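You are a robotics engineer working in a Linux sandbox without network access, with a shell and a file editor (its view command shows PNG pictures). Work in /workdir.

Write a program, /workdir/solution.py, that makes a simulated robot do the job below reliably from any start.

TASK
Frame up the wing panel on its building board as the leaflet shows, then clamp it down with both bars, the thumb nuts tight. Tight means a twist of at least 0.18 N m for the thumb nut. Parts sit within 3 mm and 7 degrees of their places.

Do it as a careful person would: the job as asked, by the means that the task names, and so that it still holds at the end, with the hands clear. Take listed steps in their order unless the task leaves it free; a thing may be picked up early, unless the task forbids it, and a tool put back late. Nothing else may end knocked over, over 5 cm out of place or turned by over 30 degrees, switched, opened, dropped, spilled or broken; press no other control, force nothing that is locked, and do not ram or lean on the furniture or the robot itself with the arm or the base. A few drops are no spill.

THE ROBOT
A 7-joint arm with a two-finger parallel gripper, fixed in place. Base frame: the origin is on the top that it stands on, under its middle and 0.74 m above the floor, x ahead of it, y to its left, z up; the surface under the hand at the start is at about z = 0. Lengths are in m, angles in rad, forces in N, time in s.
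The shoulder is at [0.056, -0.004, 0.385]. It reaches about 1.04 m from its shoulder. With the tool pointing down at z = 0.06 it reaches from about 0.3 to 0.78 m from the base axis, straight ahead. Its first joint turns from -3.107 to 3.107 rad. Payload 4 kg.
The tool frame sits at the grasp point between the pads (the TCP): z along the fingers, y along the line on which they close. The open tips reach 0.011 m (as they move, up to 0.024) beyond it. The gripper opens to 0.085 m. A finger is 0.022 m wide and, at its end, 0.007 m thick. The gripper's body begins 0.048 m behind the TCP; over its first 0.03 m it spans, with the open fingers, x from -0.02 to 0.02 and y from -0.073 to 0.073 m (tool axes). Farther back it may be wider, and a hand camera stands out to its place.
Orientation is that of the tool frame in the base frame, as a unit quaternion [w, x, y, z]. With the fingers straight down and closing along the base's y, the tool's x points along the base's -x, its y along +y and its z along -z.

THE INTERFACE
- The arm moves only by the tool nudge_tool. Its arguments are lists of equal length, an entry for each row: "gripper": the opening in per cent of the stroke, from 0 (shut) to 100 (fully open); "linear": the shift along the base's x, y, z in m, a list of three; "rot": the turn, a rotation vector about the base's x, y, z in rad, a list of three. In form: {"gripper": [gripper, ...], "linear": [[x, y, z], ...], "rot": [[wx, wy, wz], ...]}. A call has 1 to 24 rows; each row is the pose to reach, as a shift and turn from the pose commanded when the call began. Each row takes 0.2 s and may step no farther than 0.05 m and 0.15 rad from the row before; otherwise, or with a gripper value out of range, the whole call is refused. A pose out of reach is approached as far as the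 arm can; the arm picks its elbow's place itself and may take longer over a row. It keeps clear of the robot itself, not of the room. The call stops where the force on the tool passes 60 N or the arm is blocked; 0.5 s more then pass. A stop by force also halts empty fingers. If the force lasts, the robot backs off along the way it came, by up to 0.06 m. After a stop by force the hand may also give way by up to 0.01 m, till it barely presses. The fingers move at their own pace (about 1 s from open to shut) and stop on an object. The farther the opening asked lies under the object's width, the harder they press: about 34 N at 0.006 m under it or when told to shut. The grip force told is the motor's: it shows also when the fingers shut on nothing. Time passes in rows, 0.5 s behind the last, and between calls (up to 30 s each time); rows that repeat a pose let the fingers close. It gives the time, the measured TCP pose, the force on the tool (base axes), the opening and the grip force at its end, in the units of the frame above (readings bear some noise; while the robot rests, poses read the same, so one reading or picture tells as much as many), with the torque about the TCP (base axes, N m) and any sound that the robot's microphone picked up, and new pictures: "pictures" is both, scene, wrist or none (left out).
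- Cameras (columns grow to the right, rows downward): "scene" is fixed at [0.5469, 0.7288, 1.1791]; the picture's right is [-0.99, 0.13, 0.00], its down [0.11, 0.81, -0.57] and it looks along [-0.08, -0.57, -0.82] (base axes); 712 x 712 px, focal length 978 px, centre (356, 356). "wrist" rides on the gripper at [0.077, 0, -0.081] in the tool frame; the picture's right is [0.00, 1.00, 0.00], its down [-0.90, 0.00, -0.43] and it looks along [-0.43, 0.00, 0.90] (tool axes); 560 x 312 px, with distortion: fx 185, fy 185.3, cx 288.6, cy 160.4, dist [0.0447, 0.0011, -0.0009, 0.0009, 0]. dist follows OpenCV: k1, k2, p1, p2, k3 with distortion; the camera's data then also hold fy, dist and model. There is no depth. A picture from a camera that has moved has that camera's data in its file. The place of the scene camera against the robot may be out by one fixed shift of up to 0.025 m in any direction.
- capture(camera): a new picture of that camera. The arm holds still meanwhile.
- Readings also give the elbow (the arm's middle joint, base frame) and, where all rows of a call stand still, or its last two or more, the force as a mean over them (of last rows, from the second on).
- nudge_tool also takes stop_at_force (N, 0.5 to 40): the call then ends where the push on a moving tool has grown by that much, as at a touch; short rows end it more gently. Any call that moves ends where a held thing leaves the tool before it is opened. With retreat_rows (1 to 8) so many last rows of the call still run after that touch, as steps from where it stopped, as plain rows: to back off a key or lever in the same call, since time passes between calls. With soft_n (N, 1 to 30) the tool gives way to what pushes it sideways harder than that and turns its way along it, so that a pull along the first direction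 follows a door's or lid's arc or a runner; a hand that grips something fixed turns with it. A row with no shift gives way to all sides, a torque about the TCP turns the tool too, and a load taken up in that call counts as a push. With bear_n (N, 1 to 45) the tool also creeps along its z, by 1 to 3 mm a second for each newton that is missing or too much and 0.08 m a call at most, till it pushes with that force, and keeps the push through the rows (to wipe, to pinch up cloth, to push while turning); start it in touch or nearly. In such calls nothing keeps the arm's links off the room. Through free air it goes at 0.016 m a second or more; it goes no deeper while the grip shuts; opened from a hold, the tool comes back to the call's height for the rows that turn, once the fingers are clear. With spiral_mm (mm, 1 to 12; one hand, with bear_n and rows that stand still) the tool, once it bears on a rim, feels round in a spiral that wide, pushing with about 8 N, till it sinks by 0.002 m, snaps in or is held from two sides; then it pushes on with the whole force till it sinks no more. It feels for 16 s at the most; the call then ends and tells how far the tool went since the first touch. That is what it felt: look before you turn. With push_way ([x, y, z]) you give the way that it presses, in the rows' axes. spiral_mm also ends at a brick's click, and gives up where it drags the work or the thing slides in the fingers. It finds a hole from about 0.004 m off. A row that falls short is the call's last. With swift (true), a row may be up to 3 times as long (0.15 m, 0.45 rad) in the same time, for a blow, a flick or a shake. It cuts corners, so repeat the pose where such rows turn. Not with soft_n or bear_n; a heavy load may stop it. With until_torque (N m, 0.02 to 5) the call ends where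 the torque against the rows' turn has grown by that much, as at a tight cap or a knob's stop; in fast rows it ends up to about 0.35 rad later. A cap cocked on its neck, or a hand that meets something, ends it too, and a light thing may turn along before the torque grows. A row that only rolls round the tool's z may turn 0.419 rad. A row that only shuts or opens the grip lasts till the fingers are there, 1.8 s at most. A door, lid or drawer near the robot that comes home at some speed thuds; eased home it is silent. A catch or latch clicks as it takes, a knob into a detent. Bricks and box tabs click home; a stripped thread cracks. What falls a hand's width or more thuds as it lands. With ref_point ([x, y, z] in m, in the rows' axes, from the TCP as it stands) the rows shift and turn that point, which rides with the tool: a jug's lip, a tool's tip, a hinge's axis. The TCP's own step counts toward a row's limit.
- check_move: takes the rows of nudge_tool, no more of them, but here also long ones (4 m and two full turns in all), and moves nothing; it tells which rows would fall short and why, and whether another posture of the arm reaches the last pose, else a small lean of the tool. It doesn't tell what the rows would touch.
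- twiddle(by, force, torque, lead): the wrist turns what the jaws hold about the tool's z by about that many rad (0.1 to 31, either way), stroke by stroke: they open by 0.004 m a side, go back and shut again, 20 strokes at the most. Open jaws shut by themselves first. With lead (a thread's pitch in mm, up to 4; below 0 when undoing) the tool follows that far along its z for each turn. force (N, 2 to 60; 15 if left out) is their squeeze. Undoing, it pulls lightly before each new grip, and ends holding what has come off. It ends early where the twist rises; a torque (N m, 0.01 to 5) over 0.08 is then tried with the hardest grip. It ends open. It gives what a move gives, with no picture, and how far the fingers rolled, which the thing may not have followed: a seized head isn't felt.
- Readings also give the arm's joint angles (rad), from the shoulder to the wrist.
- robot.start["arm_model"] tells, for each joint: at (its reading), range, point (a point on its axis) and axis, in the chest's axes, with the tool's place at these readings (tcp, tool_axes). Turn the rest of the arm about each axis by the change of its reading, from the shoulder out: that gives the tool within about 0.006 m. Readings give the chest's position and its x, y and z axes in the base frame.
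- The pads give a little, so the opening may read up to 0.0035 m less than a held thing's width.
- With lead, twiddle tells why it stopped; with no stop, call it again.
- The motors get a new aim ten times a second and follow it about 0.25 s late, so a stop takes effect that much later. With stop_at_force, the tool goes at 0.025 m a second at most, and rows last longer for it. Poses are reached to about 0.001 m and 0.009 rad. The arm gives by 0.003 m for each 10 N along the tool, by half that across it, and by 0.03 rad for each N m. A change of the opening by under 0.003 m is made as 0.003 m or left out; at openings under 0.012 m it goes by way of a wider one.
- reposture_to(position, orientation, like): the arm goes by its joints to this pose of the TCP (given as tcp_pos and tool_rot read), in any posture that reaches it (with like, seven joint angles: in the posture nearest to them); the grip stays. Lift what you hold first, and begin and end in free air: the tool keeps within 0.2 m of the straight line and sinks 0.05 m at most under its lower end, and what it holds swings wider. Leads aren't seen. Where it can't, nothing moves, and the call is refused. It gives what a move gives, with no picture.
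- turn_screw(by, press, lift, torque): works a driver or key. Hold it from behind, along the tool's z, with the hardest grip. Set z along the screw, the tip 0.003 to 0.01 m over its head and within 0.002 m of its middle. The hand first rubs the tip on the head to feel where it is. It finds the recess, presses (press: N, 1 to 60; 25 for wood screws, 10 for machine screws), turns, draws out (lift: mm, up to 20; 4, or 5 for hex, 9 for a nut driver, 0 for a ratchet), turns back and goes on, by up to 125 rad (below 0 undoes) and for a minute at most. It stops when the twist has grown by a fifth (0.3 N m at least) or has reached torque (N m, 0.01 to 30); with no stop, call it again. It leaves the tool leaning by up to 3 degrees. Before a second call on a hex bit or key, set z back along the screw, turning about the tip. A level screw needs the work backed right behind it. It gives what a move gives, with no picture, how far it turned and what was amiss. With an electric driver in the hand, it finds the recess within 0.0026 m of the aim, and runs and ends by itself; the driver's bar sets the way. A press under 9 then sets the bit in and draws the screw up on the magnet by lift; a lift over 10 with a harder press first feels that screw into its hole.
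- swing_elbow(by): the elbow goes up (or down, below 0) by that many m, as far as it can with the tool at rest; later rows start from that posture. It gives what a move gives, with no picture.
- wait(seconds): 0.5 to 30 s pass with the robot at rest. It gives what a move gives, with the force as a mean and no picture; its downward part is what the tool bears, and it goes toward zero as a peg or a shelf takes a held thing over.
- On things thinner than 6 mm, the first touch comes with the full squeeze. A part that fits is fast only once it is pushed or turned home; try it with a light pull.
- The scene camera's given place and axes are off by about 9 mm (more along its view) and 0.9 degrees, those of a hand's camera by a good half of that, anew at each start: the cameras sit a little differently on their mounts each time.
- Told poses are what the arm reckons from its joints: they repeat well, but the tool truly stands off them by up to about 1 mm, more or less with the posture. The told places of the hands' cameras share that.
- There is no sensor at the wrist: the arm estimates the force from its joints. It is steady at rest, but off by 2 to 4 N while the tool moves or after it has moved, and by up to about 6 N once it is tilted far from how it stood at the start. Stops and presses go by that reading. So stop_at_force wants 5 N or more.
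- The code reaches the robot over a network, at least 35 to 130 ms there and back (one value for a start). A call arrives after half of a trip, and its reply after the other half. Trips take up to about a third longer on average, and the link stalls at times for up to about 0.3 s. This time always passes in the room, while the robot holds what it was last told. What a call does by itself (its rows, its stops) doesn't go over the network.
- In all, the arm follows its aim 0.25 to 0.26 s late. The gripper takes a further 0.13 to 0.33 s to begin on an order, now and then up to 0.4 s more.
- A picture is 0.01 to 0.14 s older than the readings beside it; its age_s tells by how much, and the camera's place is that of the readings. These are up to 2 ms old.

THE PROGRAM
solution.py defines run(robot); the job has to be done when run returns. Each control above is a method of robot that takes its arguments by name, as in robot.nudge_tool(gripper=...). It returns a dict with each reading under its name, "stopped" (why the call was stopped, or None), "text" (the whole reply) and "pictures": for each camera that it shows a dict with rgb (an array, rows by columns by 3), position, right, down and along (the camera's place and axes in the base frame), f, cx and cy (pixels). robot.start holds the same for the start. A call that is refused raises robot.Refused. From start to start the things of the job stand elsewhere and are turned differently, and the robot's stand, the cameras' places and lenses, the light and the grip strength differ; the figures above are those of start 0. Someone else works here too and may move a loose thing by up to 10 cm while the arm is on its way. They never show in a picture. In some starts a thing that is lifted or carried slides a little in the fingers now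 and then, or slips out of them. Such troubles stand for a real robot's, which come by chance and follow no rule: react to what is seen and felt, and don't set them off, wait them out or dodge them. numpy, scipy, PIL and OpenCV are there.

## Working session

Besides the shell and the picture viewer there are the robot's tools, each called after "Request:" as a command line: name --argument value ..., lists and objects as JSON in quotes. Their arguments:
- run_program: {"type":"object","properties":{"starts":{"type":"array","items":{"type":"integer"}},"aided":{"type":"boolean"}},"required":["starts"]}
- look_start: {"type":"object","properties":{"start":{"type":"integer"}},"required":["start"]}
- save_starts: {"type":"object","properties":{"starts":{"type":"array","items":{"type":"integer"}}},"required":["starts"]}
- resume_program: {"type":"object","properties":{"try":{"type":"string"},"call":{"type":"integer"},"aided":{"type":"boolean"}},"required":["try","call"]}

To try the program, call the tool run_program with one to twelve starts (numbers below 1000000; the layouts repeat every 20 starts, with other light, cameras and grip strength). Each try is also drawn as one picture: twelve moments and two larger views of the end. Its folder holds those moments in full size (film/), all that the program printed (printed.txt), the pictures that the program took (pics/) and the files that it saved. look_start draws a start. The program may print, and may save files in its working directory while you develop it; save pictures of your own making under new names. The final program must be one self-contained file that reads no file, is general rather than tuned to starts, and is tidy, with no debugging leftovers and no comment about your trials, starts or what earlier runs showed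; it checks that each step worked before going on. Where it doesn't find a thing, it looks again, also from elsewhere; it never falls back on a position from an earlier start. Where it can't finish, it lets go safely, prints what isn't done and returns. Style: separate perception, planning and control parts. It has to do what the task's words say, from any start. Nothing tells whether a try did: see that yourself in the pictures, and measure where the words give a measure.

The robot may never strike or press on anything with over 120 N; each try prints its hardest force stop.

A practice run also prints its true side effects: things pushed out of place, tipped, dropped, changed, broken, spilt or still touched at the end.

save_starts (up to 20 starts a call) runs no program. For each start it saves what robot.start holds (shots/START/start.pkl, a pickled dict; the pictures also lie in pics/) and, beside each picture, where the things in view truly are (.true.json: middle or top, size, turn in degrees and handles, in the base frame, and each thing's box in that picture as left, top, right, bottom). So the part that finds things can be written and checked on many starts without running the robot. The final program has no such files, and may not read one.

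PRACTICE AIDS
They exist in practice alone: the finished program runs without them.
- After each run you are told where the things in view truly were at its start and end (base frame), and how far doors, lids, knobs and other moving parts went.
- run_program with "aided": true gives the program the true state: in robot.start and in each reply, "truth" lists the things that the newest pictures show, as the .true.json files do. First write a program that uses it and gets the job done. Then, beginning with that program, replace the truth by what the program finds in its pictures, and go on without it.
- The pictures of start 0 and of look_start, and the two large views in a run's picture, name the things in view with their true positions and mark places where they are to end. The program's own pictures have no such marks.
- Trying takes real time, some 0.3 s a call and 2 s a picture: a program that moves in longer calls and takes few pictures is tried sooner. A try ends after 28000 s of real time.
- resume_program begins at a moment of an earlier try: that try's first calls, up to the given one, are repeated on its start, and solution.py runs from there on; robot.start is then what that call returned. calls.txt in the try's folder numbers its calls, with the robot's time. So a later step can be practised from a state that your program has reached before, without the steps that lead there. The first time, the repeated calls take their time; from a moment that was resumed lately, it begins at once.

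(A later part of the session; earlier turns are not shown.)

```bash
cd /workdir; cat src/a_geometry.py src/b_kit.py src/d_planning.py
```

```text
"""Frames up the wing panel on its building board, then clamps it with two bars and thumb nuts.

Poses are 4x4 matrices in the board frame: x along the span toward the tip, y toward the trailing
edge, z up from the table. Outlines and sizes of the kit are written in millimetres.
"""
import contextlib
import functools
import itertools
from collections import namedtuple
from dataclasses import dataclass

import cv2
import numpy as np
from numpy.linalg import inv, norm
from scipy import ndimage
from scipy.optimize import least_squares
from scipy.spatial import ConvexHull
from scipy.spatial.transform import Rotation

MM = 0.001
DEG = np.pi / 180
X, Y, Z = np.eye(3)
FLAT = X + Y


class Trouble(Exception):
    """A step could not be done."""


class Setback(Trouble):
    """An attempt went wrong, and another may be made."""


# ======================================================================================
# Geometry
# ======================================================================================

def pose(shift=(0, 0, 0), turn=(0, 0, 0)):
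    matrix = np.eye(4)
    matrix[:3, :3] = cv2.Rodrigues(np.array(turn, float))[0]
    matrix[:3, 3] = shift
    return matrix


def pose_from_axes(position, axes):
    left, _, right = np.linalg.svd(np.array(axes, float).T)
    matrix = pose(position)
    matrix[:3, :3] = left @ right
    return matrix


def turn_of(matrix):
    return Rotation.from_matrix(matrix[:3, :3]).as_rotvec()


def twist_of(matrix):
    return np.r_[matrix[:3, 3], turn_of(matrix)]


def twisted(twist):
    return pose(twist[:3], twist[3:])


def apply(matrix, points):
    return np.asarray(points) @ matrix[:3, :3].T + matrix[:3, 3]


def raised(matrix, height):
    return pose(height * Z) @ matrix


def backed(tool, distance):
    return tool @ pose(-distance * Z)


def moved_to(matrix, position):
    return pose(position - matrix[:3, 3]) @ matrix


def unit(vectors):
    return vectors / (norm(vectors, axis=-1, keepdims=True) + 1e-12)


def wrapped(angle):
    return (angle + np.pi) % (2 * np.pi) - np.pi


def both_ways(*amounts):
    return sorted({way * amount for amount in amounts for way in (1, -1)})


def heading_of(vector):
    return np.arctan2(vector[1], vector[0])


def direction(heading):
    return np.array([np.cos(heading), np.sin(heading), 0])


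def tool_pose(position, heading, tilt=(0, 0, 0)):
    """The tool pointing down with its camera on the side of the heading, and then tilted."""
    return pose(position, tilt) @ pose(turn=heading * Z) @ pose(turn=np.pi * X)


def heading_and_tilt(tool):
    tilt = unit(np.cross(-Z, tool[:3, 2])) * np.arccos(np.clip(-tool[2, 2], -1, 1))
    return heading_of((pose(turn=-tilt) @ tool)[:3, 0]), tilt


class Prism:
    """A convex outline across one axis, drawn out along that axis from low to high."""

    def __init__(self, axis, low, high, outline):
        outline = np.array(outline, float)
        outline = outline[ConvexHull(outline).vertices]
        area, *moments = (cv2.moments(np.float32(outline))[key] for key in ("m00", "m10", "m01"))
        self.volume = area * (high - low)
        self.centroid = np.insert(np.divide(moments, area), axis, (low + high) / 2) * MM
        outline = outline * MM
        lower, upper = (np.insert(outline, axis, level * MM, axis=1) for level in (low, high))
        step = np.roll(outline, -1, axis=0) - outline
        sides = np.insert(unit(step[:, ::-1] * (1, -1)), axis, 0, axis=1)
        cap = np.eye(3)[axis]
        self.corners = np.vstack([lower, upper])
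        self.normals = np.vstack([sides, -cap, cap])
        self.levels = (self.corners @ self.normals.T).max(axis=0)
        self.edges = []
        for i, side in enumerate(sides):
            j = (i + 1) % len(sides)
            self.edges += [(lower[i], lower[j], side, -cap), (upper[i], upper[j], side, cap),
                           (lower[j], upper[j], side, sides[j])]


def box(xs, ys, zs):
    return Prism(2, *zs, list(itertools.product(xs, ys)))


def cylinder(x, y, diameter, zs, sides=8):
    angles = (np.arange(sides) + 0.5) * 2 * np.pi / sides
    return Prism(2, *zs, (x, y) + diameter / 2 * np.c_[np.cos(angles), np.sin(angles)])


class Solids:
    """Placed prisms, stacked so that rays and gaps are worked out for all of them at once."""

    FAR = 25 * MM

    def __init__(self, placed):
        corners = max(len(prism.corners) for prism, _ in placed)
        faces = max(len(prism.levels) for prism, _ in placed)
        self.corners = np.array([np.resize(apply(at, prism.corners), (corners, 3))
                                 for prism, at in placed])
        self.normals = np.array([np.resize(prism.normals @ at[:3, :3].T, (faces, 3))
                                 for prism, at in placed])
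        self.levels = (self.corners @ self.normals.transpose(0, 2, 1)).max(axis=1)
        self.lows = self.corners.min(axis=1) - self.FAR
        self.highs = self.corners.max(axis=1) + self.FAR

    def entry(self, origin, rays, grow=0.0):
        """Where each ray enters each solid, as a share of the ray; infinite if it misses."""
        rate = self.normals @ rays.T
        rate[np.abs(rate) < 1e-12] = 1e-12
        share = (self.levels + grow - self.normals @ origin)[..., None] / rate
        enter = np.where(rate < 0, share, 0).max(axis=1)
        leave = np.where(rate > 0, share, np.inf).min(axis=1)
        return np.where(enter < leave, enter, np.inf)

    def gap(self, prisms, at):
        """A lower bound for the distance from these solids to the prisms placed at a pose."""
        gaps = [self.FAR]
        for prism in prisms:
            corners = apply(at, prism.corners)
            near = ((corners.min(axis=0) < self.highs) & (corners.max(axis=0) > self.lows)).all(axis=1)
            if near.any():
                normals = prism.normals @ at[:3, :3].T
                ours = (self.normals[near] @ corners.T).min(axis=2) - self.levels[near]
                theirs = (self.corners[near] @ normals.T).min(axis=1) - (corners @ normals.T).max(axis=0)
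                gaps.append(np.maximum(ours.max(axis=1), theirs.max(axis=1)).min())
        return min(gaps)

    def contain(self, points, grow):
        """Which of the points lie in any of these solids, each grown by some distance."""
        return ((self.normals @ points.T).T < self.levels.T + grow).all(axis=1).any(axis=1)

    def top_at(self, point):
        """The height of the highest of these solids over or under a point."""
        return 1 - self.entry(np.r_[point[:2], 1], -Z[None]).min()


def placed(prisms, at=np.eye(4)):
    return [(prism, at) for prism in prisms]



# ======================================================================================
# The kit, the workplace and the hand
# ======================================================================================

# A way for a part to rest: turn takes its frame to one with z up, in which the rest is given.
Stance = namedtuple("Stance", "turn width height hold")


class Kind:
    """A kind of part. Its frame is at its middle, with the axes that it has on the board.

    colour names the paint that shows it best and gives the range of its redness. along is its long
    axis. hold tells where on that axis, and how high, the fingertips take it. symmetries are the
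    turns that leave it as it is.
    """

    def __init__(self, name, prisms, colour, along, hold, symmetries=()):
        self.name, self.prisms = name, prisms
        self.paint, *self.redness = colour
        self.along, self.across = along, 1 - along
        self.axis = np.eye(3)[along]
        self.symmetries = [pose()] + [pose(turn=turn) for turn in symmetries]
        self.corners = np.vstack([prism.corners for prism in prisms])
        self.size = np.ptp(self.corners, axis=0)
        self.length, self.width, self.height = self.size[[along, 1 - along, 2]]
        self.is_long = self.length > 0.2
        self.ends = np.outer((-0.5, 0.5), self.length * self.axis)
        self.upright = Stance(pose(), self.width, self.height,
                              (hold[0] * self.axis + hold[1] * Z) * MM)
        self.stances = [self.upright]
        self.balance = np.average([prism.centroid for prism in prisms], axis=0,
                                  weights=[prism.volume for prism in prisms])
        for quarters in (1, 2, 3):
            width, height = np.roll((self.width, self.height), quarters)
            self.stances.append(Stance(pose(turn=quarters * np.pi / 2 * self.axis), width, height,
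                                       self.balance * self.axis - (height / 2 + MM) * Z))
        samples = []
        for start, end, face, other_face in (edge for prism in prisms for edge in prism.edges):
            count = int(np.clip(norm(end - start) / (3 * MM), 2, 40))
            samples += [(start + (end - start) * share, unit(end - start), face, other_face)
                        for share in (np.arange(count) + 1) / (count + 1)]
        self.points, self.tangents, self.faces, self.other_faces = np.swapaxes(samples, 0, 1)

    def rests(self):
        """The poses in which it lies steady, with its long axis level, on a top at z = 0."""
        section = (self.corners - self.balance) * (1 - self.axis)
        ring = section[ConvexHull(section[:, [self.across, 2]]).vertices]
        for start, end in zip(ring, np.roll(ring, -1, axis=0)):
            side = unit(end - start)
            if start @ side < 0 < end @ side:
                down = start - (start @ side) * side
                rest = pose(turn=np.arctan2(np.cross(Z, down) @ self.axis, -down[2]) * self.axis)
                yield raised(rest, -apply(rest, self.corners)[:, 2].min())


@dataclass(eq=False)
class Part:
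    """A part, or a seat for one. balks counts the times that the fingers failed to take it."""

    kind: Kind
    pose: np.ndarray
    balks: int = 0

    @property
    def middle(self):
        return self.pose[:3, 3]

    @property
    def axis(self):
        return self.pose[:3, self.kind.along]

    @property
    def solids(self):
        return placed(self.kind.prisms, self.pose)

    @property
    def stance(self):
        return max(self.kind.stances, key=lambda stance: (self.pose @ stance.turn)[2, 2])

    @property
    def bottom(self):
        return apply(self.pose, self.kind.corners)[:, 2].min()

    def covers(self, point):
        """Whether a point lies in the part, or over or under it."""
        level = np.r_[point[:2], self.middle[2]]
        return (np.abs(apply(inv(self.pose), level)) < self.kind.size / 2 + 5 * MM).all()


def solids_of(parts):
    return [solid for part in parts for solid in part.solids]


def spar_prisms(height):
    floor = -height / 2
    return [box((-193, 164), (-1.5, 1.5), (floor, -floor)),
            box((164, 193), (-1.5, 1.5), (floor, floor + 4)),
            box((170.5, 180.5), (-1.5, 1.5), (floor + 4, floor + 11))]


def strip_prisms(*section):
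    return [Prism(0, -177, 177, section)]


LIGHT_WOOD, DARK_WOOD = ("warm", 0.1, 0.54), ("warm", 0.54, 0.73)
RED, GOLD, GREEN = ("warm", 0.73, 1.2), ("warm", 0.0, 0.54), ("green", -np.inf, np.inf)
HALF_TURNS = np.pi * np.eye(3)
RIB_PRISMS = [Prism(0, -1.5, 1.5, [
    (-51, -9.5), (51, -9.5), (51, -2), (34, 2.5), (19, 5.8), (3, 8.5), (-11, 9.5), (-21, 9.5),
    (-30, 8.6), (-38, 6.8), (-45, 4.3), (-51, 1)])]
TIP_PRISMS = [Prism(2, -5, 5, [
    (-18.5, 56), (-18.5, -56), (-2.3, -53.9), (9.5, -44.4), (16.4, -29.2), (18.6, -7.8),
    (17.6, 18.3), (11.5, 38.6), (-0.1, 50.9)])]

MAIN_SPAR = Kind("main spar", spar_prisms(16), DARK_WOOD, 0, (0, -6))
REAR_SPAR = Kind("rear spar", spar_prisms(11), LIGHT_WOOD, 0, (0, -4.5))
TRAILING_EDGE = Kind("trailing edge", strip_prisms((-11, -3.5), (11, -3.5), (11, -2), (-11, 3.5)),
                     LIGHT_WOOD, 0, (0, -6.5))
LEADING_EDGE = Kind("leading edge", strip_prisms((3, -5.25), (3, 5.25), (0, 4.5), (-2.3, 2),
                                                 (-3, -0.5), (-3, -5.25)), LIGHT_WOOD, 0, (4, -6))
STRINGER = Kind("top stringer", [box((-177, 177), (-2.5, 2.5), (-3.5, 3.5))], RED, 0, (4, -5.5),
                HALF_TURNS)
ROOT_RIB = Kind("root rib", RIB_PRISMS, DARK_WOOD, 1, (4, -1.5))
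WING_RIB = Kind("wing rib", RIB_PRISMS, LIGHT_WOOD, 1, (4, -3))
TIP_BLOCK = Kind("tip block", TIP_PRISMS, LIGHT_WOOD, 1, (22, 1))
SPARS, RIBS = (MAIN_SPAR, REAR_SPAR), (ROOT_RIB, WING_RIB)
BAR = Kind("bar", [box((-7, 7), (-86, 86), (-4, 4))], GREEN, 1, (0, -2), HALF_TURNS)
NUT = Kind("thumb nut", [cylinder(0, 0, 26, (-3.5, 6.5), sides=16), cylinder(0, 0, 14, (-6.5, -3.5))],
           GOLD, 1, (0, -2), [np.pi * Z])

RIB_STATIONS = np.arange(-187, 156, 38)
POST_STATIONS = (-130, 98)
PIN_Y, STUD_Y, STUD_TOP, COLLAR_WIDTH, COMB_TOP = -69, 85, 57, 12, 23

# The leaflet's steps, in their order: what goes in, and where its middle ends.
SEATS = [Part(kind, pose(np.array(middle) * MM)) for kind, middle in [
    (MAIN_SPAR, (-4, -21, 26)),
    (REAR_SPAR, (-4, 29, 23.5)),
    (TRAILING_EDGE, (-20, 62.2, 21.5)),
    *((ROOT_RIB, (x, 0, 27.5)) for x in RIB_STATIONS[:2]),
    *((WING_RIB, (x, 0, 27.5)) for x in RIB_STATIONS[2:]),
    (LEADING_EDGE, (-20, -54, 23.25)),
    (STRINGER, (-20, 0, 32.5)),
    (TIP_BLOCK, (179.4, 2.9, 27)),
    *((BAR, (x, 8, 41)) for x in POST_STATIONS),
    *((NUT, (x, STUD_Y, 51.5)) for x in POST_STATIONS)]]
SEAT_PLAY, SEAT_TURN = 3 * MM, 7 * DEG

BOARD_X, BOARD_Y, BOARD_TOP, BOARD_RIM = (-207, 208), (-84, 99), 12, 4
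# Lines printed on the plan, as (place, width).
RIB_LINES = [(x, 3) for x in RIB_STATIONS]
SPAN_LINES = [(-54, 6), (-21, 3), (0, 5), (29, 3), (62.2, 22)]
JIG_BLOCKS = [box((-205, -197.3), (-60, 75), (12, 25)),
              *(box((x - 4, x + 4), (-62.7, 78.6), (12, COMB_TOP)) for x in POST_STATIONS),
              *(box((x, x + 8), (y - 5, y + 5), (12, 25))
                for x, y in ((157.3, -54), (157.3, 62), (189.3, -21), (189.3, 29)))]
POSTS = [cylinder(x, y, diameter, zs) for x in POST_STATIONS
         for y, top in ((PIN_Y, 50), (STUD_Y, STUD_TOP))
         for diameter, zs in ((COLLAR_WIDTH, (12, 37)), (6.5, (37, top)))]
BOARD = placed([box(BOARD_X, BOARD_Y, (-50, BOARD_TOP)), *JIG_BLOCKS, *POSTS])
# What is as brown as the parts: the board's rim and the lines for the root ribs.
BROWN_PATCHES = placed([
    *(box((x, x + way * BOARD_RIM), BOARD_Y, (0, BOARD_TOP)) for x, way in zip(BOARD_X, (1, -1))),
    *(box(BOARD_X, (y, y + way * BOARD_RIM), (0, BOARD_TOP)) for y, way in zip(BOARD_Y, (1, -1))),
    *(box((x - 1.5, x + 1.5), (-51, 51), (BOARD_TOP - 0.1, BOARD_TOP)) for x in RIB_STATIONS[:2])])
TABLE = placed([box((-2000, 2000), (-2000, 2000), (-50, 0))])
GROUND = Solids(TABLE + BOARD[:1])


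def is_over_board(point):
    return BOARD_X[0] < point[0] / MM < BOARD_X[1] and BOARD_Y[0] < point[1] / MM < BOARD_Y[1]


# The piece of rack that goes with a part as it is laid out: how far its plate reaches along and
# across the part, where its two rails cross the part, and how high they stand.
Cradle = namedtuple("Cradle", "along across rails top")
< truncated lines 371-559 >
..."""
        kind, level = part.kind, part.pose @ stance.turn
        is_round = kind is NUT and stance.width > stance.height
        headings = heading_of(kind.axis) + np.arange(0, 180, 15 if is_round else 180) * DEG
        tipped = np.arctan2(level[2, :3] @ np.cross(Z, kind.axis), level[2, 2]) / DEG
        most = np.clip(79 - np.arctan2(stance.width, stance.height) / DEG, 20, None)
        skews = np.r_[both_ways(0, 3, 6, 9), -np.sign(tipped) * np.arange(
            12, min(abs(tipped) + 3, most, leeway.skew + 1), 3)]
        slides = np.array([0] if kind is NUT else leeway.slides)
        return itertools.product(headings, slides * MM, skews * DEG)

    @staticmethod
    def spans(kind, stance, slide, skew):
        """Spots for the fingertips at a place on a part, the deepest first, and the width there."""
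        spot = stance.hold + slide * kind.axis
        if abs(spot @ kind.axis) > kind.length / 2 - 6 * MM:
            return
        if stance is kind.upright and abs(skew) < 10 * DEG:
            yield spot, stance.width
            return
        points = apply(inv(stance.turn @ pose(turn=skew * kind.axis)), kind.points)
        section = points[np.abs((points - spot) @ kind.axis) < FINGER_WIDTH / 2]
        low, size = section.min(axis=0), np.ptp(section, axis=0)
        spot[kind.across] = (low + size / 2)[kind.across]
        for rise in (0, size[2] / 3) if abs(skew) < 30 * DEG else (MM,):
            yield np.r_[spot[:2], low[2] - MM + rise], size[kind.across]

    def bites(self, part, stance, leeway):
        """The places where the pads have room to take a part by the sides it has in a stance."""
        kind = part.kind
        favourite = (0, 0, 24, -24)[part.balks % 4] * MM
        for heading, slide, skew in self.places(part, stance, leeway):
            frame = part.pose @ stance.turn @ pose(turn=skew * kind.axis)
            spans = self.spans(kind, stance, slide, skew) if frame[2, 2] > np.cos(58 * DEG) else ()
            for rank, (spot, width) in enumerate(spans):
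                point = apply(frame, spot)
                spot[2] += np.clip(self.ground.top_at(point) - MM - point[2], 0, stance.height / 2)
                tool = frame @ grip_on(stance, spot, heading, 0)
                if self.admits(tool, width + self.SPARES[-1]):
                    spare = next(spare for spare in self.SPARES if self.admits(tool, width + spare))
                    cost = abs(slide - favourite) / MM + 10 * rank + 5 * abs(skew) / DEG
                    yield Bite(frame, spot, heading, width + spare, cost)

    def clears_hand(self, tool):
        return min(solids.gap(HAND_BODY, tool) for solids in (self.ground, self.things)) > 3 * MM

    def has_room(self, part, leeway):
        return any(self.bites(part, part.stance, leeway))


class Workspace:
    """Which poses the hand can take over the table, and the ways between them."""

    SPAN = 0.256, 0.725
    ROLL = 2.6
    TRAVEL_HEIGHT, APPROACH = 0.1, 0.03
    HUB = 0.08 * Y
    SIGHT = np.array([-np.sin(10 * DEG), 0, np.cos(10 * DEG)])

    def __init__(self, chain, board, leaflet):
        self.shoulder = apply(inv(board), chain.shoulder)
        self.leaflet, self.racks = leaflet, ([], [])
        self.fixtures = Solids(placed(ROBOT_STAND, inv(board)) + backdrop(*leaflet))

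    def is_on_table(self, point):
        foot, end = self.leaflet
        return point[1] < foot - 5 * MM or point[0] > end

    def stretch(self, tool):
        """The wrist's distance and bearing from the shoulder, and the hand's roll on the arm."""
        wrist = apply(tool, WRIST) - self.shoulder
        bearing = heading_of(wrist)
        return norm(wrist), bearing, wrapped(heading_and_tilt(tool)[0] - bearing)

    def reaches(self, tool):
        span, _, roll = self.stretch(tool)
        return self.SPAN[0] < span < self.SPAN[1] and abs(roll) < self.ROLL

    def is_clear(self, tool, opening, margin):
        return self.fixtures.gap(HAND_BODY + finger_prisms(opening), tool) > margin

    def viewpoint(self, target, heading, tilt, distance):
        """A pose that looks at a target, as near to a heading and tilt as the arm can, or None."""
        outward = np.cross(-Z, direction(heading_of(target - self.shoulder)))
        options = itertools.product(np.arange(-40, 66, 5), np.arange(-150, 181, 30), (0, 0.04, 0.1))
        for lean, turn, back in sorted(options, key=lambda o: abs(o[0]) + abs(o[1]) / 4 + 300 * o[2]):
            tool = tool_pose(target, heading + turn * DEG, tilt + lean * DEG * outward)
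            tool = tool @ pose(-EYE - (distance + back) * self.SIGHT)
            if (tool[2, 3] > self.TRAVEL_HEIGHT and self.reaches(tool)
                    and self.is_clear(tool, STROKE, 18 * MM)):
                return tool
        return None

    def unfolded(self, tool, least_span=SPAN[0]):
        """A pose moved outward, if need be, to where the wrist is so far from the shoulder."""
        wrist = apply(tool, WRIST) - self.shoulder
        missing = np.sqrt(max(least_span ** 2 - wrist[2] ** 2, 0)) - norm(wrist[:2])
        return pose(max(missing, 0) * direction(heading_of(wrist))) @ tool

    def sweep(self, start, goal, last_joint):
        """Poses from start to goal: straight, unless that would fold or wind up the arm."""
        (span, bearing, roll), (end_span, end_bearing, end_roll) = map(self.stretch, (start, goal))
        (heading, tilt), (_, end_tilt) = map(heading_and_tilt, (start, goal))
        if abs(roll) > self.ROLL - 0.4 and abs(last_joint) > 1.5:
            roll = last_joint + wrapped(roll - last_joint)
        turn = end_roll - roll + wrapped(end_bearing - bearing)
        shift = goal[:3, 3] - start[:3, 3]
        count = int(max(norm(shift) / 0.036, (abs(turn) + norm(end_tilt - tilt)) / 0.1)) + 1
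        least_span = min(span, end_span, self.SPAN[0] + 0.01)
        poses = []
        for share in np.arange(1, count) / count:
            tool = tool_pose(start[:3, 3] + share * shift, heading + share * turn,
                             tilt + share * (end_tilt - tilt))
            poses.append(self.unfolded(tool, least_span))
        return poses + [goal]

    def hub(self, height, roll=0.0):
        """An easy pose over the board."""
        return tool_pose(self.HUB + height * Z, heading_of(self.HUB - self.shoulder) + roll)

    def route(self, start, goal, opening, last_joint, load=None):
        """Poses that lead up from the start, across and down to the goal.

        The load is a held part, with its pose in the tool's frame.
        """
        def is_clear(tool):
            return self.is_clear(tool, opening, 2 * MM) and (
                load is None or self.fixtures.gap(load.kind.prisms, tool @ load.pose) > 2 * MM)

        for height in self.TRAVEL_HEIGHT + np.arange(0, 0.26, 0.05):
            first, last = (raised(tool, max(height - tool[2, 3], 0)) for tool in (start, goal))
            hub = self.hub(max(height, last[2, 3]), self.stretch(last)[2])
            direct = self.sweep(first, last, last_joint)
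            for across in (direct, self.sweep(first, hub, last_joint) + self.sweep(hub, last, 0)):
                if all(map(is_clear, across[1:])):
                    eased = [raised(start, rise) for rise in (8 * MM, 20 * MM)
                             if start[2, 3] + rise < first[2, 3]]
                    return [*eased, first, *across, goal]
        raise Setback("there is no clear way for the hand")

    def can_work(self, tool, opening, margin):
        """Whether the hand can get to a pose from the free air over it, and back there."""
        tools = [tool] + [moved_to(tool, np.r_[at[:2, 3], self.TRAVEL_HEIGHT])
                          for at in (tool, backed(tool, self.APPROACH))]
        return (all(map(self.reaches, tools))
                and all(self.is_clear(at, round(opening, 3), margin) for at in tools))

    def suits(self, tool, opening, clutter):
        """Whether the hand can work at a pose, with the fingers so far open."""
        return (self.can_work(tool, opening, 3 * MM) and clutter.admits(tool, opening)
                and clutter.clears_hand(tool))

    def grasps(self, part, stance, clutter, leeway):
        """The grasps that can take a part by the sides it has in a stance, the handiest first."""
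        options = []
        for bite in clutter.bites(part, stance, leeway):
            for heading in (bite.heading, bite.heading + np.pi):
                roll = self.stretch(bite.frame @ tool_pose(bite.spot, heading))[2]
                options += [(bite.cost + 4 * abs(roll) + abs(lean), bite, heading, lean)
                            for lean in np.arange(-50, 51, 2.5)]
        for _, bite, heading, lean in sorted(options, key=lambda option: option[0]):
            grip = grip_on(stance, bite.spot, heading, lean * DEG)
            if self.suits(bite.frame @ grip, bite.opening, clutter):
                yield Grasp(stance.turn @ grip, bite.frame @ grip, bite)

    def grasp(self, part, stance, others, goals, leeway):
        """A grasp that can take the part and leave it at one of the goals; and that goal."""
        clutter = Clutter(self.racks, others)
        for grasp in self.grasps(part, stance, clutter, leeway) if goals else ():
            for goal in goals:
                if self.suits(goal @ grasp.grip, stance.width + 4 * MM, clutter):
                    return grasp, goal
        raise NoGrasp(f"the {part.kind.name} cannot be taken from where it lies")

    def drags(self, part, others):
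        """Ways to slide a part under the shut fingertips: their pose on it, and a shift.

        The shortest that leave room to take the part come first.
        """
        kind, clutter = part.kind, Clutter(self.racks, others)
        things = Solids(BOARD + sum(self.racks, []) + solids_of(others))
        tightest = min(things.gap(kind.prisms, part.pose), 0) - MM
        along = unit(part.axis * FLAT)
        across, edge = np.cross(Z, along), part.stance.width / 2
        top = apply(part.pose, kind.corners * (1 - kind.axis))[:, 2].max()
        middle = np.r_[part.middle[:2], top - 1.5 * MM + tip_reach(0)]
        pressers = [tool_pose(middle + slide * MM * part.axis + side * across,
                              heading_of(along) + quarters * np.pi / 2)
                    for slide in (0, 15, -15, 30, -30) for side in (0, edge, -edge)
                    for quarters in (0, 2, 1, 3)]

        def can_press(tool):
            return things.gap(finger_prisms(0), tool) > 0.5 * MM and self.can_work(tool, 0, 5 * MM)

        options = []
        for way in (across, -across, along, -along):
            free, roomy, option = list(filter(can_press, pressers)), 0, None
            for shift in np.outer(np.r_[3:30:3, 30:160:6], way * MM):
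                moved = Part(kind, pose(shift) @ part.pose)
                free = [tool for tool in free if can_press(pose(shift) @ tool)]
                if roomy == 3 or not free or things.gap(kind.prisms, moved.pose) < tightest:
                    break
                roomy += clutter.has_room(moved, Leeway(both_ways(0, 24, 44, 168), 9))
                option = (-roomy, norm(shift) if roomy else -norm(shift)), free[0], shift
            options += [option] if option else []
        return [option[1:] for option in sorted(options, key=lambda option: option[0])]

    def clearings(self, kind, others):
        """Spots on the table, in easy reach, where a part can lie: frames with x along it.

        A long part lies along the board. A short one lies across the arm, which can then take it
        either way round.
        """
        things = Solids(BOARD + sum(self.racks, []) + solids_of(others))
        room = [box((-kind.length / 2 / MM, kind.length / 2 / MM), (-15, 15), (1, 60))]
        points = ground_grid((0.05, 0.04), (0.45, 0.21), 35 * MM).reshape(-1, 3)
        for point in sorted(points, key=lambda point: abs(norm((point - self.shoulder)[:2]) - 0.45)):
            bearing = heading_of(point - self.shoulder)
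            spot = pose(point, (0 if kind.is_long else bearing + np.pi / 2) * Z)
            tools = [tool_pose(point, heading_of(way * spot[:3, 0])) for way in (1, -1)]
            if (min(things.gap(room, spot), self.fixtures.gap(room, spot)) > 20 * MM
                    and any(self.can_work(tool, STROKE, 10 * MM) for tool in tools)):
                yield spot

    def props(self, part, others):
        """Poses for a part on its side in which a finger can get under it, the handiest first.

        A rib has its nose on the board's near edge, and a spar lies across the combs. Other strips
        lie along that edge, stand out over one end of the board, and must not roll toward the edge.
        """
        kind, stance, length = part.kind, part.stance, part.kind.length / MM
        if kind in RIBS:
            places = [(x, BOARD_Y[0] - 30, BOARD_TOP, 180) for x in range(-190, 191, 20)]
        elif kind in SPARS:
            places = [(np.mean(POST_STATIONS), 41, COMB_TOP, yaw) for yaw in (0, 180)]
        else:
            y = PIN_Y - (COLLAR_WIDTH + stance.width / MM) / 2 - 1.2
            section = apply(inv(stance.turn), kind.corners - kind.balance)
            base = section[section[:, 2] < section[:, 2].min() + 0.1 * MM, 1]
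            places = [(x, y, BOARD_TOP, yaw) for yaw, way in ((0, 1), (180, -1))
                      if (way * base).min() < -2 * MM
                      for x in np.add(BOARD_X, np.array([1, -1]) * (length / 2 - 45))]
        rests = [pose(np.array(place) * MM + stance.height / 2 * Z, yaw * DEG * Z) @ inv(stance.turn)
                 for *place, yaw in places]
        things, clutter = Solids(placed(POSTS) + solids_of(others)), Clutter(self.racks, others)
        options = []
        for rest in sorted(rests, key=lambda at: abs(norm(at[:3, 3] - self.shoulder) - 0.6)):
            if (len(options) < 4 and things.gap(kind.prisms, rest) > (15 * MM if kind in RIBS else 0)
                    and self.fixtures.gap(kind.prisms, rest) > 15 * MM):
                grasps = self.grasps(Part(kind, rest), kind.upright, clutter, LOOSE)
                options += [(grasp.bite.cost // 20, rest) for grasp in itertools.islice(grasps, 1)]
        return [rest for _, rest in sorted(options, key=lambda option: option[0])]

    def ramp(self, upper_side, slope):
        """Two poses high over the table: one pointing down, and one with the fingers sloping up.

        In the second, the pad on the given side of the tool's y lies over the other one.
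        """
        bearing = np.arcsin(-self.shoulder[1] / 0.77)
        bearing = np.pi - bearing if self.shoulder[0] > 0 else bearing
        outward, foot = direction(bearing), self.shoulder * FLAT
        heading = bearing + upper_side * np.pi / 2
        tilt = (np.pi / 2 + slope) * np.cross(-Z, outward)
        return (tool_pose(foot + 0.5 * outward + 0.25 * Z, heading),
                tool_pose(foot + 0.77 * outward + 0.33 * Z, heading, tilt))
```

```bash
cd /workdir; sed -n 175,250p src/b_kit.py; sed -n 1,118p src/d_planning.py
```

```text
# The piece of rack that goes with a part as it is laid out: how far its plate reaches along and
# across the part, where its two rails cross the part, and how high they stand.
Cradle = namedtuple("Cradle", "along across rails top")
CRADLES = {
    **dict.fromkeys(SPARS, Cradle((-133, 109), (-12, 12), (-126, 102), 16)),
    **dict.fromkeys((TRAILING_EDGE, LEADING_EDGE, STRINGER),
                    Cradle((-117, 125), (-15, 17), (-110, 118), 16)),
    **dict.fromkeys(RIBS, Cradle((-41, 44), (-13, 13), (-37, 39), 14.5)),
    TIP_BLOCK: Cradle((-58, 58), (-33, 99), (-35, 35), 12),
    BAR: Cradle((-61, 61), (-30, 30), (-50, 50), 12)}
PLATE_TOP, RAIL_WIDTH = 4, 7


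def racks_under(parts):
    """The plates and the rails of the racks that carry the parts."""
    plates, rails = [], []
    for part in parts:
        kind, cradle = part.kind, CRADLES.get(part.kind)
        if cradle and part.bottom > 6 * MM:
            at = pose((*part.middle[:2], 0), heading_of(part.pose[:3, 0]) * Z)
            order = slice(None, None, 1 if kind.along == 0 else -1)
            plates.append((box(*(cradle.along, cradle.across)[order], (0, PLATE_TOP)), at))
            for rail, reach in itertools.product(cradle.rails, np.clip(cradle.across, -30, 30)):
                along = rail - RAIL_WIDTH / 2, rail + RAIL_WIDTH / 2
                across = np.sign(reach) * (kind.width / MM + 1) / 2, reach
                rails.append((box(*(along, across)[order], (0, cradle.top)), at))
    return plates, rails


STROKE, FINGER_WIDTH = 85 * MM, 22 * MM
WRIST = np.array([0, 0, -309.5]) * MM
EYE = np.array([77, 0, -81]) * MM
HAND_BODY = [box((-42, 42), (-45, 45), (-320, -75)), box((-62, -30), (-22, 22), (-100, -55)),
             box((40, 102), (-25, 25), (-120, -68)), box((0, 82), (-47, 47), (-165, -112))]
ROBOT_STAND = [box((-100, 122), (-132, 222), (55, 102)), cylinder(0, 50, 190, (0, 55)),
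               cylinder(60, 0, 110, (100, 440)), cylinder(-60, 170, 90, (100, 1200))]


def backdrop(foot, end):
    """The leaflet's stand, from the line of its foot to its end, and the wall behind it."""
    stand = Prism(0, -900, 0, [(0, 0), (100, 285), (200, 0), (200, 285)])
    return placed([stand, box((-1500, 1500), (135, 400), (0, 1500))], pose((end, foot, 0)))


def tip_reach(opening):
    """How far the fingertips reach beyond the TCP."""
    link = 57 * MM
    return np.sqrt(link ** 2 - (opening / 2 - 5 * MM) ** 2) - 32.8 * MM


@functools.lru_cache(maxsize=None)
def finger_prisms(opening):
    inner, tip = opening / 2 / MM, tip_reach(opening) / MM
    prisms = []
    for side in (1, -1):
        outlines = (
            (11, itertools.product((inner, inner + 7), (tip - 38, tip))),
            (7, itertools.product((inner + 7, inner + 13), (tip - 44, tip - 6))),
            (17, [(inner + 2.5, tip - 35), (inner + 14, tip - 35), (20, -90), (6, -90)]),
            (12, [(inner + 12, tip - 44), (inner + 30, tip - 42), (inner + 33, tip - 50),
                  (max(66, inner + 30), -66), (30, -90)]))
        prisms += [Prism(0, -half, half, np.array(list(outline)) * (side, 1))
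                   for half, outline in outlines]
    return prisms



@functools.lru_cache(maxsize=None)
def jaw_prisms(opening):
    """The space between the pads."""
    inner, tip = opening / 2 / MM, tip_reach(opening) / MM
    return [box((-11, 11), (-inner, inner), (tip - 38, tip))]

# ======================================================================================
# Planning
# ======================================================================================

class Chain:
    """The arm's kinematics, in the base frame."""

    def __init__(self, start):
        model, chest = start["arm_model"], np.array(start["chest position"])
        self.home = np.array(model["at"])
        self.points, self.axes = np.array(model["point"]) + chest, unit(np.array(model["axis"]))
        self.limits = np.array(model["range"])
        self.tool = pose_from_axes(model["tcp"] + chest, model["tool_axes"])
        self.shoulder = np.r_[self.points[0, :2], self.points[1, 2]]

    def forward(self, joints):
        """The tool's pose, and its motion for a turn of each joint."""
        link, points, axes = np.eye(4), [], []
        for point, axis, angle in zip(self.points, self.axes, joints - self.home):
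            points.append(apply(link, point))
            axes.append(link[:3, :3] @ axis)
            link = link @ pose(point, axis * angle) @ pose(-point)
        tool = link @ self.tool
        return tool, np.vstack([np.cross(axes, tool[:3, 3] - points).T, np.transpose(axes)])

    def posture(self, goal):
        """Joint angles with the elbow up that bring the tool to a pose, or None."""
        bearing = heading_of(apply(goal, WRIST) - self.shoulder)
        heading, tilt = heading_and_tilt(goal)
        joints = np.array([bearing, 0.8, 0, 1.8, 0, 0.6 - norm(tilt), wrapped(heading - bearing)])
        for _ in range(80):
            tool, slopes = self.forward(joints)
            miss = np.r_[goal[:3, 3] - tool[:3, 3], turn_of(goal @ inv(tool))]
            if norm(miss) < 1e-3:
                return joints
            step = slopes.T @ np.linalg.solve(slopes @ slopes.T + 1e-4 * np.eye(6), miss)
            joints = np.clip(joints + step / max(1, norm(step) / 0.4), *(self.limits.T * 0.98))
        return None


def misfit(part, seat):
    """How far a part is from a seat, as a share of what is allowed."""
    kind = part.kind
    if kind is NUT:
        return max(norm(part.middle - seat.middle) / SEAT_PLAY,
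                   np.arccos(min(part.pose[2, 2], 1)) / SEAT_TURN)
    offsets = [inv(seat.pose) @ part.pose @ twin for twin in kind.symmetries]
    return min(max(norm(apply(offset, kind.ends) - kind.ends, axis=1).max() / SEAT_PLAY,
                   norm(offset[:3, 3]) / (0.75 * SEAT_PLAY), norm(turn_of(offset)) / SEAT_TURN)
               for offset in offsets)


def grip_on(stance, spot, heading, lean):
    """The tool's pose on a part in a stance: the pads down to a spot, leaning along themselves."""
    depth = stance.height / 2 - spot[2]
    sine, cosine = abs(np.sin(lean)) + 1e-9, np.cos(lean)
    inset = (min(depth / sine, FINGER_WIDTH) * cosine - depth * sine / cosine) / 2
    low_side = -X if lean > 0 else X
    corner = tool_pose(spot, heading) @ pose(inset * low_side, lean * Y)
    return corner @ pose(-FINGER_WIDTH / 2 * low_side - tip_reach(stance.width) * Z)


def showing(seat, grip):
    """A pose near a seat in which the camera sees the held part's near end against plain ground."""
    kind = seat.kind
    at = pose((60 * MM if kind is TIP_BLOCK else -10 * MM * np.sign(seat.middle[0]), 0, 45 * MM))
    at = at @ seat.pose
    if kind in RIBS:
        eye = apply(at @ grip, EYE)
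        end = min(apply(at, kind.ends), key=lambda end: norm(end - eye))
        behind = end + (end - eye) * (end[2] - 24 * MM) / (eye[2] - end[2])
        at = pose((np.sign(end[1]) * 41 * MM - behind[1]) * Y) @ at
    return at @ grip


# A place for the pads on a part: the frame that the hand is square to, the fingertips' spot and the
# hand's heading in it, the opening to come with, and how awkward the place is.
Bite = namedtuple("Bite", "frame spot heading opening cost")
# grip is the tool's pose in the frame of the held part; pick is its pose as the fingers shut.
Grasp = namedtuple("Grasp", "grip pick bite")


class NoGrasp(Trouble):
    """The part cannot be taken from where it lies."""


# How far the pads may be from their usual place on a part: slides along it, and the most skew.
Leeway = namedtuple("Leeway", "slides skew")


EXACT = Leeway(both_ways(0, 3, 6, 12, 24, 38), 9)
LOOSE = Leeway(EXACT.slides + both_ways(18, 30, 44, 60, 100, 140, 156, 168), 72)
# Pads that take a flat rib by its edges keep hold of it only near its nose.
RIB_NOSE = Leeway([-20, -25, -30, -35], 20)


class Clutter:
    """What stands round a part, and where that leaves the fingers room."""

    SPARES = np.array([11, 7, 4]) * MM

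    def __init__(self, racks, others):
        plates, rails = racks
        self.ground = Solids(TABLE + BOARD[:1] + plates)
        self.things = Solids(BOARD[1:] + rails + solids_of(others))
        self.parts = Solids(BOARD[1:2] + solids_of(others))

    def admits(self, tool, opening):
        opening = round(opening, 3)
        fingers = finger_prisms(opening)
        return (self.things.gap(fingers, tool) > 0.3 * MM and self.ground.gap(fingers, tool) > -2 * MM
                and self.parts.gap(jaw_prisms(opening), tool) > 0)

    @staticmethod
    def places(part, stance, leeway):
        """The hand's headings on a part, slides along it, and skews to it.
```

```bash
cd /workdir; cat src/g_builder.py src/h_run.py
```

```text
class Builder:
    """Puts the parts in their seats, one by one."""

    HOVER = 24 * MM
    ATTEMPTS, PATIENCE = 20, 3000
    # Where to aim, across and along a part, each time that it does not go in.
    PROBES = np.array([(0, 0), (0, 1.5), (0, -1.5), (1, 0), (-1, 0), (0, 0), (1.5, 1), (-1.5, -1),
                       (-1.5, 1), (1.5, -1), (0, 3), (0, -3)]) * MM
    TIP_SLIDE, RIB_SLIDE = 6.5 * MM, 8.5 * MM
    # Rolls and heights from which to let a part tumble.
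    TUMBLES = [(roll * DEG, height * MM) for height in (18, 32) for roll in (50, -50)]
    THREAD, PITCH, TORQUE = 6.5 * MM, 1.0, 0.3

    def __init__(self, robot):
        self.arm = Arm(robot)
        self.lookout = Lookout(self.arm)
        self.seated, self.tight = {}, set()
        self.tumbles = itertools.cycle(self.TUMBLES)

    def build(self):
        self.lookout.survey()
        for seat in SEATS:
            self.install(seat)
        self.review()

    def is_done(self, part, seat):
        return misfit(part, seat) < 1 and (seat.kind is not NUT or seat in self.tight)

    def review(self):
        """Looks the panel over once more, and strikes off any part that has left its seat."""
        views = self.lookout.views_of(self.lookout.board_looks())
        for seat, part in list(self.seated.items()):
            fit = rest_fit(part, best_views(part, views, 7), self.lookout.others(part), 3 * MM)
            if fit.support < 0.4 or misfit(fit.part, seat) > 2:
                del self.seated[seat]

    def choose(self, seat):
        """The loose part of the seat's kind to go on with.

        One that lies on the frame comes first, then one that stands ready. Of those that block one
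        another, the fallen one is dealt with.
        """
        lookout = self.lookout
        loose = [p for p in lookout.parts if p.kind is seat.kind and p not in self.seated.values()]
        if not loose:
            loose = [lookout.search(seat, lookout.parts)]
            lookout.parts += loose

        def rank(part):
            clutter = Clutter(self.arm.space.racks, lookout.others(part))
            has_room = clutter.has_room(part, EXACT)
            return (not is_over_board(part.middle), not has_room, has_room != (part.pose[2, 2] > 0.95),
                    norm(part.middle - seat.middle))

        return min(loose, key=rank)

    def install(self, seat):
        probes = itertools.cycle(self.PROBES)
        between_combs = POST_STATIONS[0] <= round(seat.middle[0] / MM) <= POST_STATIONS[1]
        put_in = (self.screw_on if seat.kind is NUT else
                  self.slot_in if between_combs else self.start_in)
        for _ in range(self.ATTEMPTS):
            if self.arm.reading["time_s"] > self.PATIENCE:
                break
            part = self.choose(seat)
            try:
                try:
                    put_in(part, seat, probes)
                except NoGrasp:
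                    self.rearrange(part)
            except Setback:
                self.let_go()
            self.lookout.locate(part)
            if self.is_done(part, seat):
                part.pose, self.seated[seat] = seat.pose, part
                return
        raise Trouble(f"the {seat.kind.name} would not go home")

    def withdraw(self, opening):
        """Opens the fingers and lifts them clear."""
        self.arm.set_opening(opening)
        self.arm.rise_to(Workspace.TRAVEL_HEIGHT)

    def let_go(self):
        """Sets down whatever the fingers still hold, and lifts them clear."""
        arm = self.arm
        for _ in range(3):
            with contextlib.suppress(Setback):
                if arm.is_holding:
                    arm.touch(raised(arm.tool, tip_reach(0) - arm.tool[2, 3]), 8)
                self.withdraw(arm.width + 7 * MM if arm.is_holding else arm.opening)
                return

    def pick(self, part, stance, goals, leeway):
        """Takes up a part so that it can go to one of the goals; gives the grip and that goal."""
        arm, lookout, kind = self.arm, self.lookout, part.kind
        grasp, goal = arm.space.grasp(part, stance, lookout.others(part), goals, leeway)
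        arm.straighten()
        arm.opening = round(grasp.bite.opening, 3)
        part.balks += 1
        arm.travel(backed(grasp.pick, Workspace.APPROACH))
        spread = np.r_[[2 * MM] * 2, 0.3 * MM, [0.2 * DEG] * 2, 2 * MM / max(kind.length, 0.1)]
        spread[kind.along] /= 20 if kind.is_long else 1
        fit = fit_part(part, [lookout.view()], lookout.others(part), spread, 
                       axes=part.stance.turn[:3, :3])
        if fit.support < 0.5 or fit.matches < 10:
            raise Setback("the part is not where it was")
        pick = fit.part.pose @ inv(part.pose) @ grasp.pick
        part.pose = fit.part.pose
        arm.settle_at(backed(pick, 0.02))
        if arm.touch(pick) > 2 * MM:
            raise Setback("the fingers met something on the way")
        if stance.height < 4 * MM:
            arm.bottom_out(5 * MM)
        arm.set_opening(0)
        slip = apply(inv(pick), arm.tool[:3, 3])
        if stance is not part.stance and arm.width > stance.width + 2 * MM:
            arm.follow([raised(arm.tool, 8 * MM)], step=3 * MM, settle=3)
        if not arm.is_holding or stance is kind.upright and not -4.5 * MM < arm.width - stance.width < 2 * MM:
            arm.follow([pick], step=3 * MM)
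            self.withdraw(round(grasp.bite.opening, 3))
            raise Setback("the fingers did not shut on the part")
        part.balks = 0
        return grasp.grip @ pose((slip[0], 0, slip[2])), goal

    def held(self, part, grip):
        """The grip, with any slide or turn between the pads that the camera shows."""
        arm, kind = self.arm, part.kind
        view, others = self.lookout.view(), self.lookout.others(part)
        spread = np.r_[0.1 * MM + 3 * MM * kind.axis, [0.02 * DEG] * 3]
        if kind is NUT:
            spread[kind.across] = 3 * MM
        if kind is TIP_BLOCK:
            spread[[kind.across, 5]] = 0.4 * MM, 1.5 * DEG
        fits = [fit_part(Part(kind, arm.tool @ inv(grip) @ pose(slide * kind.axis)), [view], others,
                         spread, (9, 5, 2.5)) for slide in (0, -5 * MM, 5 * MM)]
        fit = max(fits, key=lambda fit: worth_of(fit) + 0.03 * (fit is fits[0]))
        return inv(fit.part.pose) @ arm.tool if fit.matches >= 10 else grip

    @contextlib.contextmanager
    def holding(self, part, goals):
        """Takes a part to just over one of the goals; gives the tool's pose for that goal.

        A short part is first looked at in the fingers. When the block ends, the part is let go.
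        """
        arm, kind = self.arm, part.kind
        grip, goal = self.pick(part, kind.upright, goals, EXACT)
        try:
            if not kind.is_long:
                arm.travel(arm.space.unfolded(showing(Part(kind, goal), grip)), Part(kind, inv(grip)))
                grip = self.held(part, grip)
            else:
                arm.travel(raised(goal @ grip, self.HOVER), Part(kind, inv(grip)))
            if not arm.is_holding:
                raise Setback("the fingers are empty")
            yield goal @ grip
        finally:
            part.pose = arm.tool @ inv(grip)
        self.withdraw(kind.width + 7 * MM)
        if misfit(part, Part(kind, goal)) < 1.5:
            part.pose = goal

    def lower(self, tool, probes, perch, depth=0.0):
        """Lowers the held part, and tries here and there while it perches so high up."""
        arm = self.arm
        along = direction(heading_and_tilt(tool)[0])
        for across_by, along_by in itertools.islice(probes, 5):
            aim = pose(across_by * np.cross(Z, along) + along_by * along) @ tool
            arm.rise_to(aim[2, 3] + self.HOVER - MM, step=8 * MM)
            arm.settle_at(raised(aim, self.HOVER))
            arm.touch(raised(aim, -depth), 12)
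            if arm.tool[2, 3] < aim[2, 3] + perch:
                return

    def slot_in(self, part, seat, probes):
        """Lowers a strip, a rib or a bar to the bottom of its slots, or over its posts."""
        with self.holding(part, [seat.pose @ twin for twin in part.kind.symmetries]) as tool:
            self.lower(tool, probes, (3.5 if part.kind.is_long else 6) * MM, 2 * MM)

    def start_in(self, part, seat, probes):
        """Starts a part in its slots and lets it slide home.

        This is for parts outside the combs, where any pressure would lever the spars out.
        """
        slide = self.TIP_SLIDE if part.kind is TIP_BLOCK else self.RIB_SLIDE
        with self.holding(part, [raised(seat.pose, slide)]) as tool:
            self.lower(tool, [next(probes) / 2], 0)
        part.pose = seat.pose

    def screw_on(self, part, seat, probes):
        """Slips a nut over its stud, down to where the thread takes, and tightens it."""
        start = raised(seat.pose, self.THREAD)
        if norm((part.middle - seat.middle)[:2]) > 3 * MM or part.middle[2] > start[2, 3] + 3 * MM:
            goals = [start @ pose(turn=angle * Z) for angle in np.arange(0, 360, 30) * DEG]
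            with self.holding(part, goals) as tool:
                self.lower(tool, probes, 4 * MM)
        if self.tighten(seat):
            part.pose = seat.pose
            self.tight.add(seat)

    def tighten(self, seat):
        """Turns a nut down until the torque is there twice running; tells whether it got there."""
        arm, opening = self.arm, NUT.width + 9 * MM
        heading = heading_of(seat.middle - arm.space.shoulder)
        tool = seat.pose @ grip_on(NUT.upright, 0 * Z, heading, 0)
        stops = []
        while stops[-2:] != [True, True] and len(stops) < 8:
            arm.opening = opening
            arm.straighten()
            arm.travel(raised(tool, self.HOVER))
            arm.settle_at(tool)
            stops.append(arm.twiddle(by=15, lead=self.PITCH, torque=self.TORQUE,
                                     force=40 if any(stops) else 15))
            if arm.width < NUT.width:
                raise Setback("the fingers have lost the nut")
        self.withdraw(opening)
        return stops[-2:] == [True, True]

    def rearrange(self, part):
        """Brings a part that has fallen badly a step nearer to standing upright in the open."""
        kind, stance = part.kind, part.stance
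        if stance is kind.upright:
            ways = []
        elif kind.height > kind.width and stance.width > stance.height:
            ways = [self.prop]
        else:
            ways = [self.topple if stance.width > 3 * stance.height else self.tumble]
        for way in (self.stand_up, *ways, self.lay_out):
            with contextlib.suppress(NoGrasp):
                return way(part)
        return self.drag(part)

    def berths(self, part, stance, roll=0.0, drop=0.0):
        """Poses for a part in a stance at bare spots; rolled further, and higher up, if asked."""
        kind = part.kind
        rest = pose((stance.height / 2 + drop) * Z, roll * kind.axis) @ inv(stance.turn)
        return [spot @ pose(turn=(kind.along * np.pi / 2 + yaw) * Z) @ rest
                for spot in self.lookout.clearings(part) for yaw in (0, np.pi)]

    @contextlib.contextmanager
    def carrying(self, part, grip):
        """Gives the held part as a load, and notes where the hand has it when the block ends."""
        try:
            yield Part(part.kind, inv(grip))
        finally:
            part.pose = self.arm.tool @ inv(grip)

    def set_down(self, part, grip, goal, squares=True):
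        """Puts the held part down at a goal; the fingers may shut once more to stand it square."""
        arm = self.arm
        with self.carrying(part, grip) as load:
            arm.travel(raised(goal @ grip, self.HOVER), load)
            arm.touch(raised(goal @ grip, -8 * MM), 8)
        part.pose, opening = goal, arm.width + (9 if arm.is_holding else 40) * MM
        if squares:
            arm.set_opening(opening)
            arm.set_opening(0)
        self.withdraw(opening)

    def stand_up(self, part):
        """Takes a part by its proper sides, however awkwardly, and stands it on a bare spot."""
        upright = part.kind.upright
        self.set_down(part, *self.pick(part, upright, self.berths(part, upright), LOOSE))

    def shift(self, part, goals):
        """Takes a part as it lies, and lays it the same way up at one of the goals."""
        leeway = RIB_NOSE if part.kind in RIBS and part.stance.width > part.stance.height else LOOSE
        self.set_down(part, *self.pick(part, part.stance, goals, leeway), squares=False)

    def lay_out(self, part):
        self.shift(part, self.berths(part, part.stance))

    def prop(self, part):
        self.shift(part, self.arm.space.props(part, self.lookout.others(part)))

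    def tumble(self, part):
        """Lets a stubby part, or one on edge, fall over onto another side at a bare spot."""
        stance, (roll, drop) = part.stance, next(self.tumbles)
        if stance.height > stance.width:
            roll, drop = 40 * DEG * np.sign(turn_of(stance.turn) @ part.kind.axis), 12 * MM
        grip, goal = self.pick(part, stance, self.berths(part, stance, roll, drop), LOOSE)
        with self.carrying(part, grip) as load:
            self.arm.travel(raised(goal @ grip, self.HOVER), load)
            self.arm.follow([goal @ grip], step=8 * MM)
        self.arm.set_opening(self.arm.width + 16 * MM)
        self.arm.follow([backed(goal @ grip, 2 * Workspace.APPROACH)], step=15 * MM)
        part.pose = moved_to(goal, np.r_[goal[:2, 3], stance.height / 2])

    def topple(self, part):
        """Turns a flat part a quarter over, by letting it tip on the lower pad of a raised hand.

        If it cannot be taken squarely and in balance, it is first just laid on a bare spot.
        """
        arm, kind, stance = self.arm, part.kind, part.stance
        grip, goal = self.pick(part, stance, self.berths(part, stance), LOOSE)
        tool = goal @ grip
        if (tool[2, 2] > -0.99 or abs(arm.width - stance.width) > 1.5 * MM
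                or abs((grip[:3, 3] - kind.balance) @ kind.axis) > 7 * MM):
            return self.set_down(part, grip, goal, squares=False)
        side = 1 if grip[2, 1] > 0 else -1
        down, sloping = arm.space.ramp(side, np.arctan2(stance.height, stance.width) + 9 * DEG)
        with self.carrying(part, grip) as load:
            arm.travel(down, load)
            arm.travel(sloping)
            arm.set_opening(max(np.hypot(stance.width, stance.height) + 5 * MM, 14 * MM))
            arm.set_opening(0)
            arm.travel(down)
        turned = pose(turn=np.pi / 2 * unit(np.cross(side * tool[:3, 1], Z))) @ goal
        goal = moved_to(turned, np.r_[goal[:2, 3], stance.width / 2])
        return self.set_down(part, inv(goal) @ tool, goal)

    def drag(self, part):
        """Slides a part along under the fingertips, to where there is room to take it."""
        arm = self.arm
        drags = arm.space.drags(part, self.lookout.others(part))
        if not drags:
            raise Trouble(f"the {part.kind.name} is stuck where the fingers cannot get at it")
        tool, shift = drags[part.balks // 2 % len(drags)]
        part.balks += 1
        arm.opening = 0.0
        arm.travel(raised(tool, self.HOVER))
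        arm.touch(raised(tool, -6 * MM), 8)
        arm.follow([pose(shift) @ arm.tool], step=3 * MM, bear_n=6)
        part.pose = pose(shift) @ part.pose
        self.withdraw(0)


def run(robot):
    builder = Builder(robot)
    try:
        builder.build()
    except (Trouble, robot.Refused) as trouble:
        print(f"Stopped: {trouble}.")
        with contextlib.suppress(Trouble, robot.Refused):
            builder.let_go()
    undone = [seat.kind.name for seat in SEATS if seat not in builder.seated]
    print(f"Not done: {', '.join(undone)}." if undone else "The panel is framed up and clamped down.")
```

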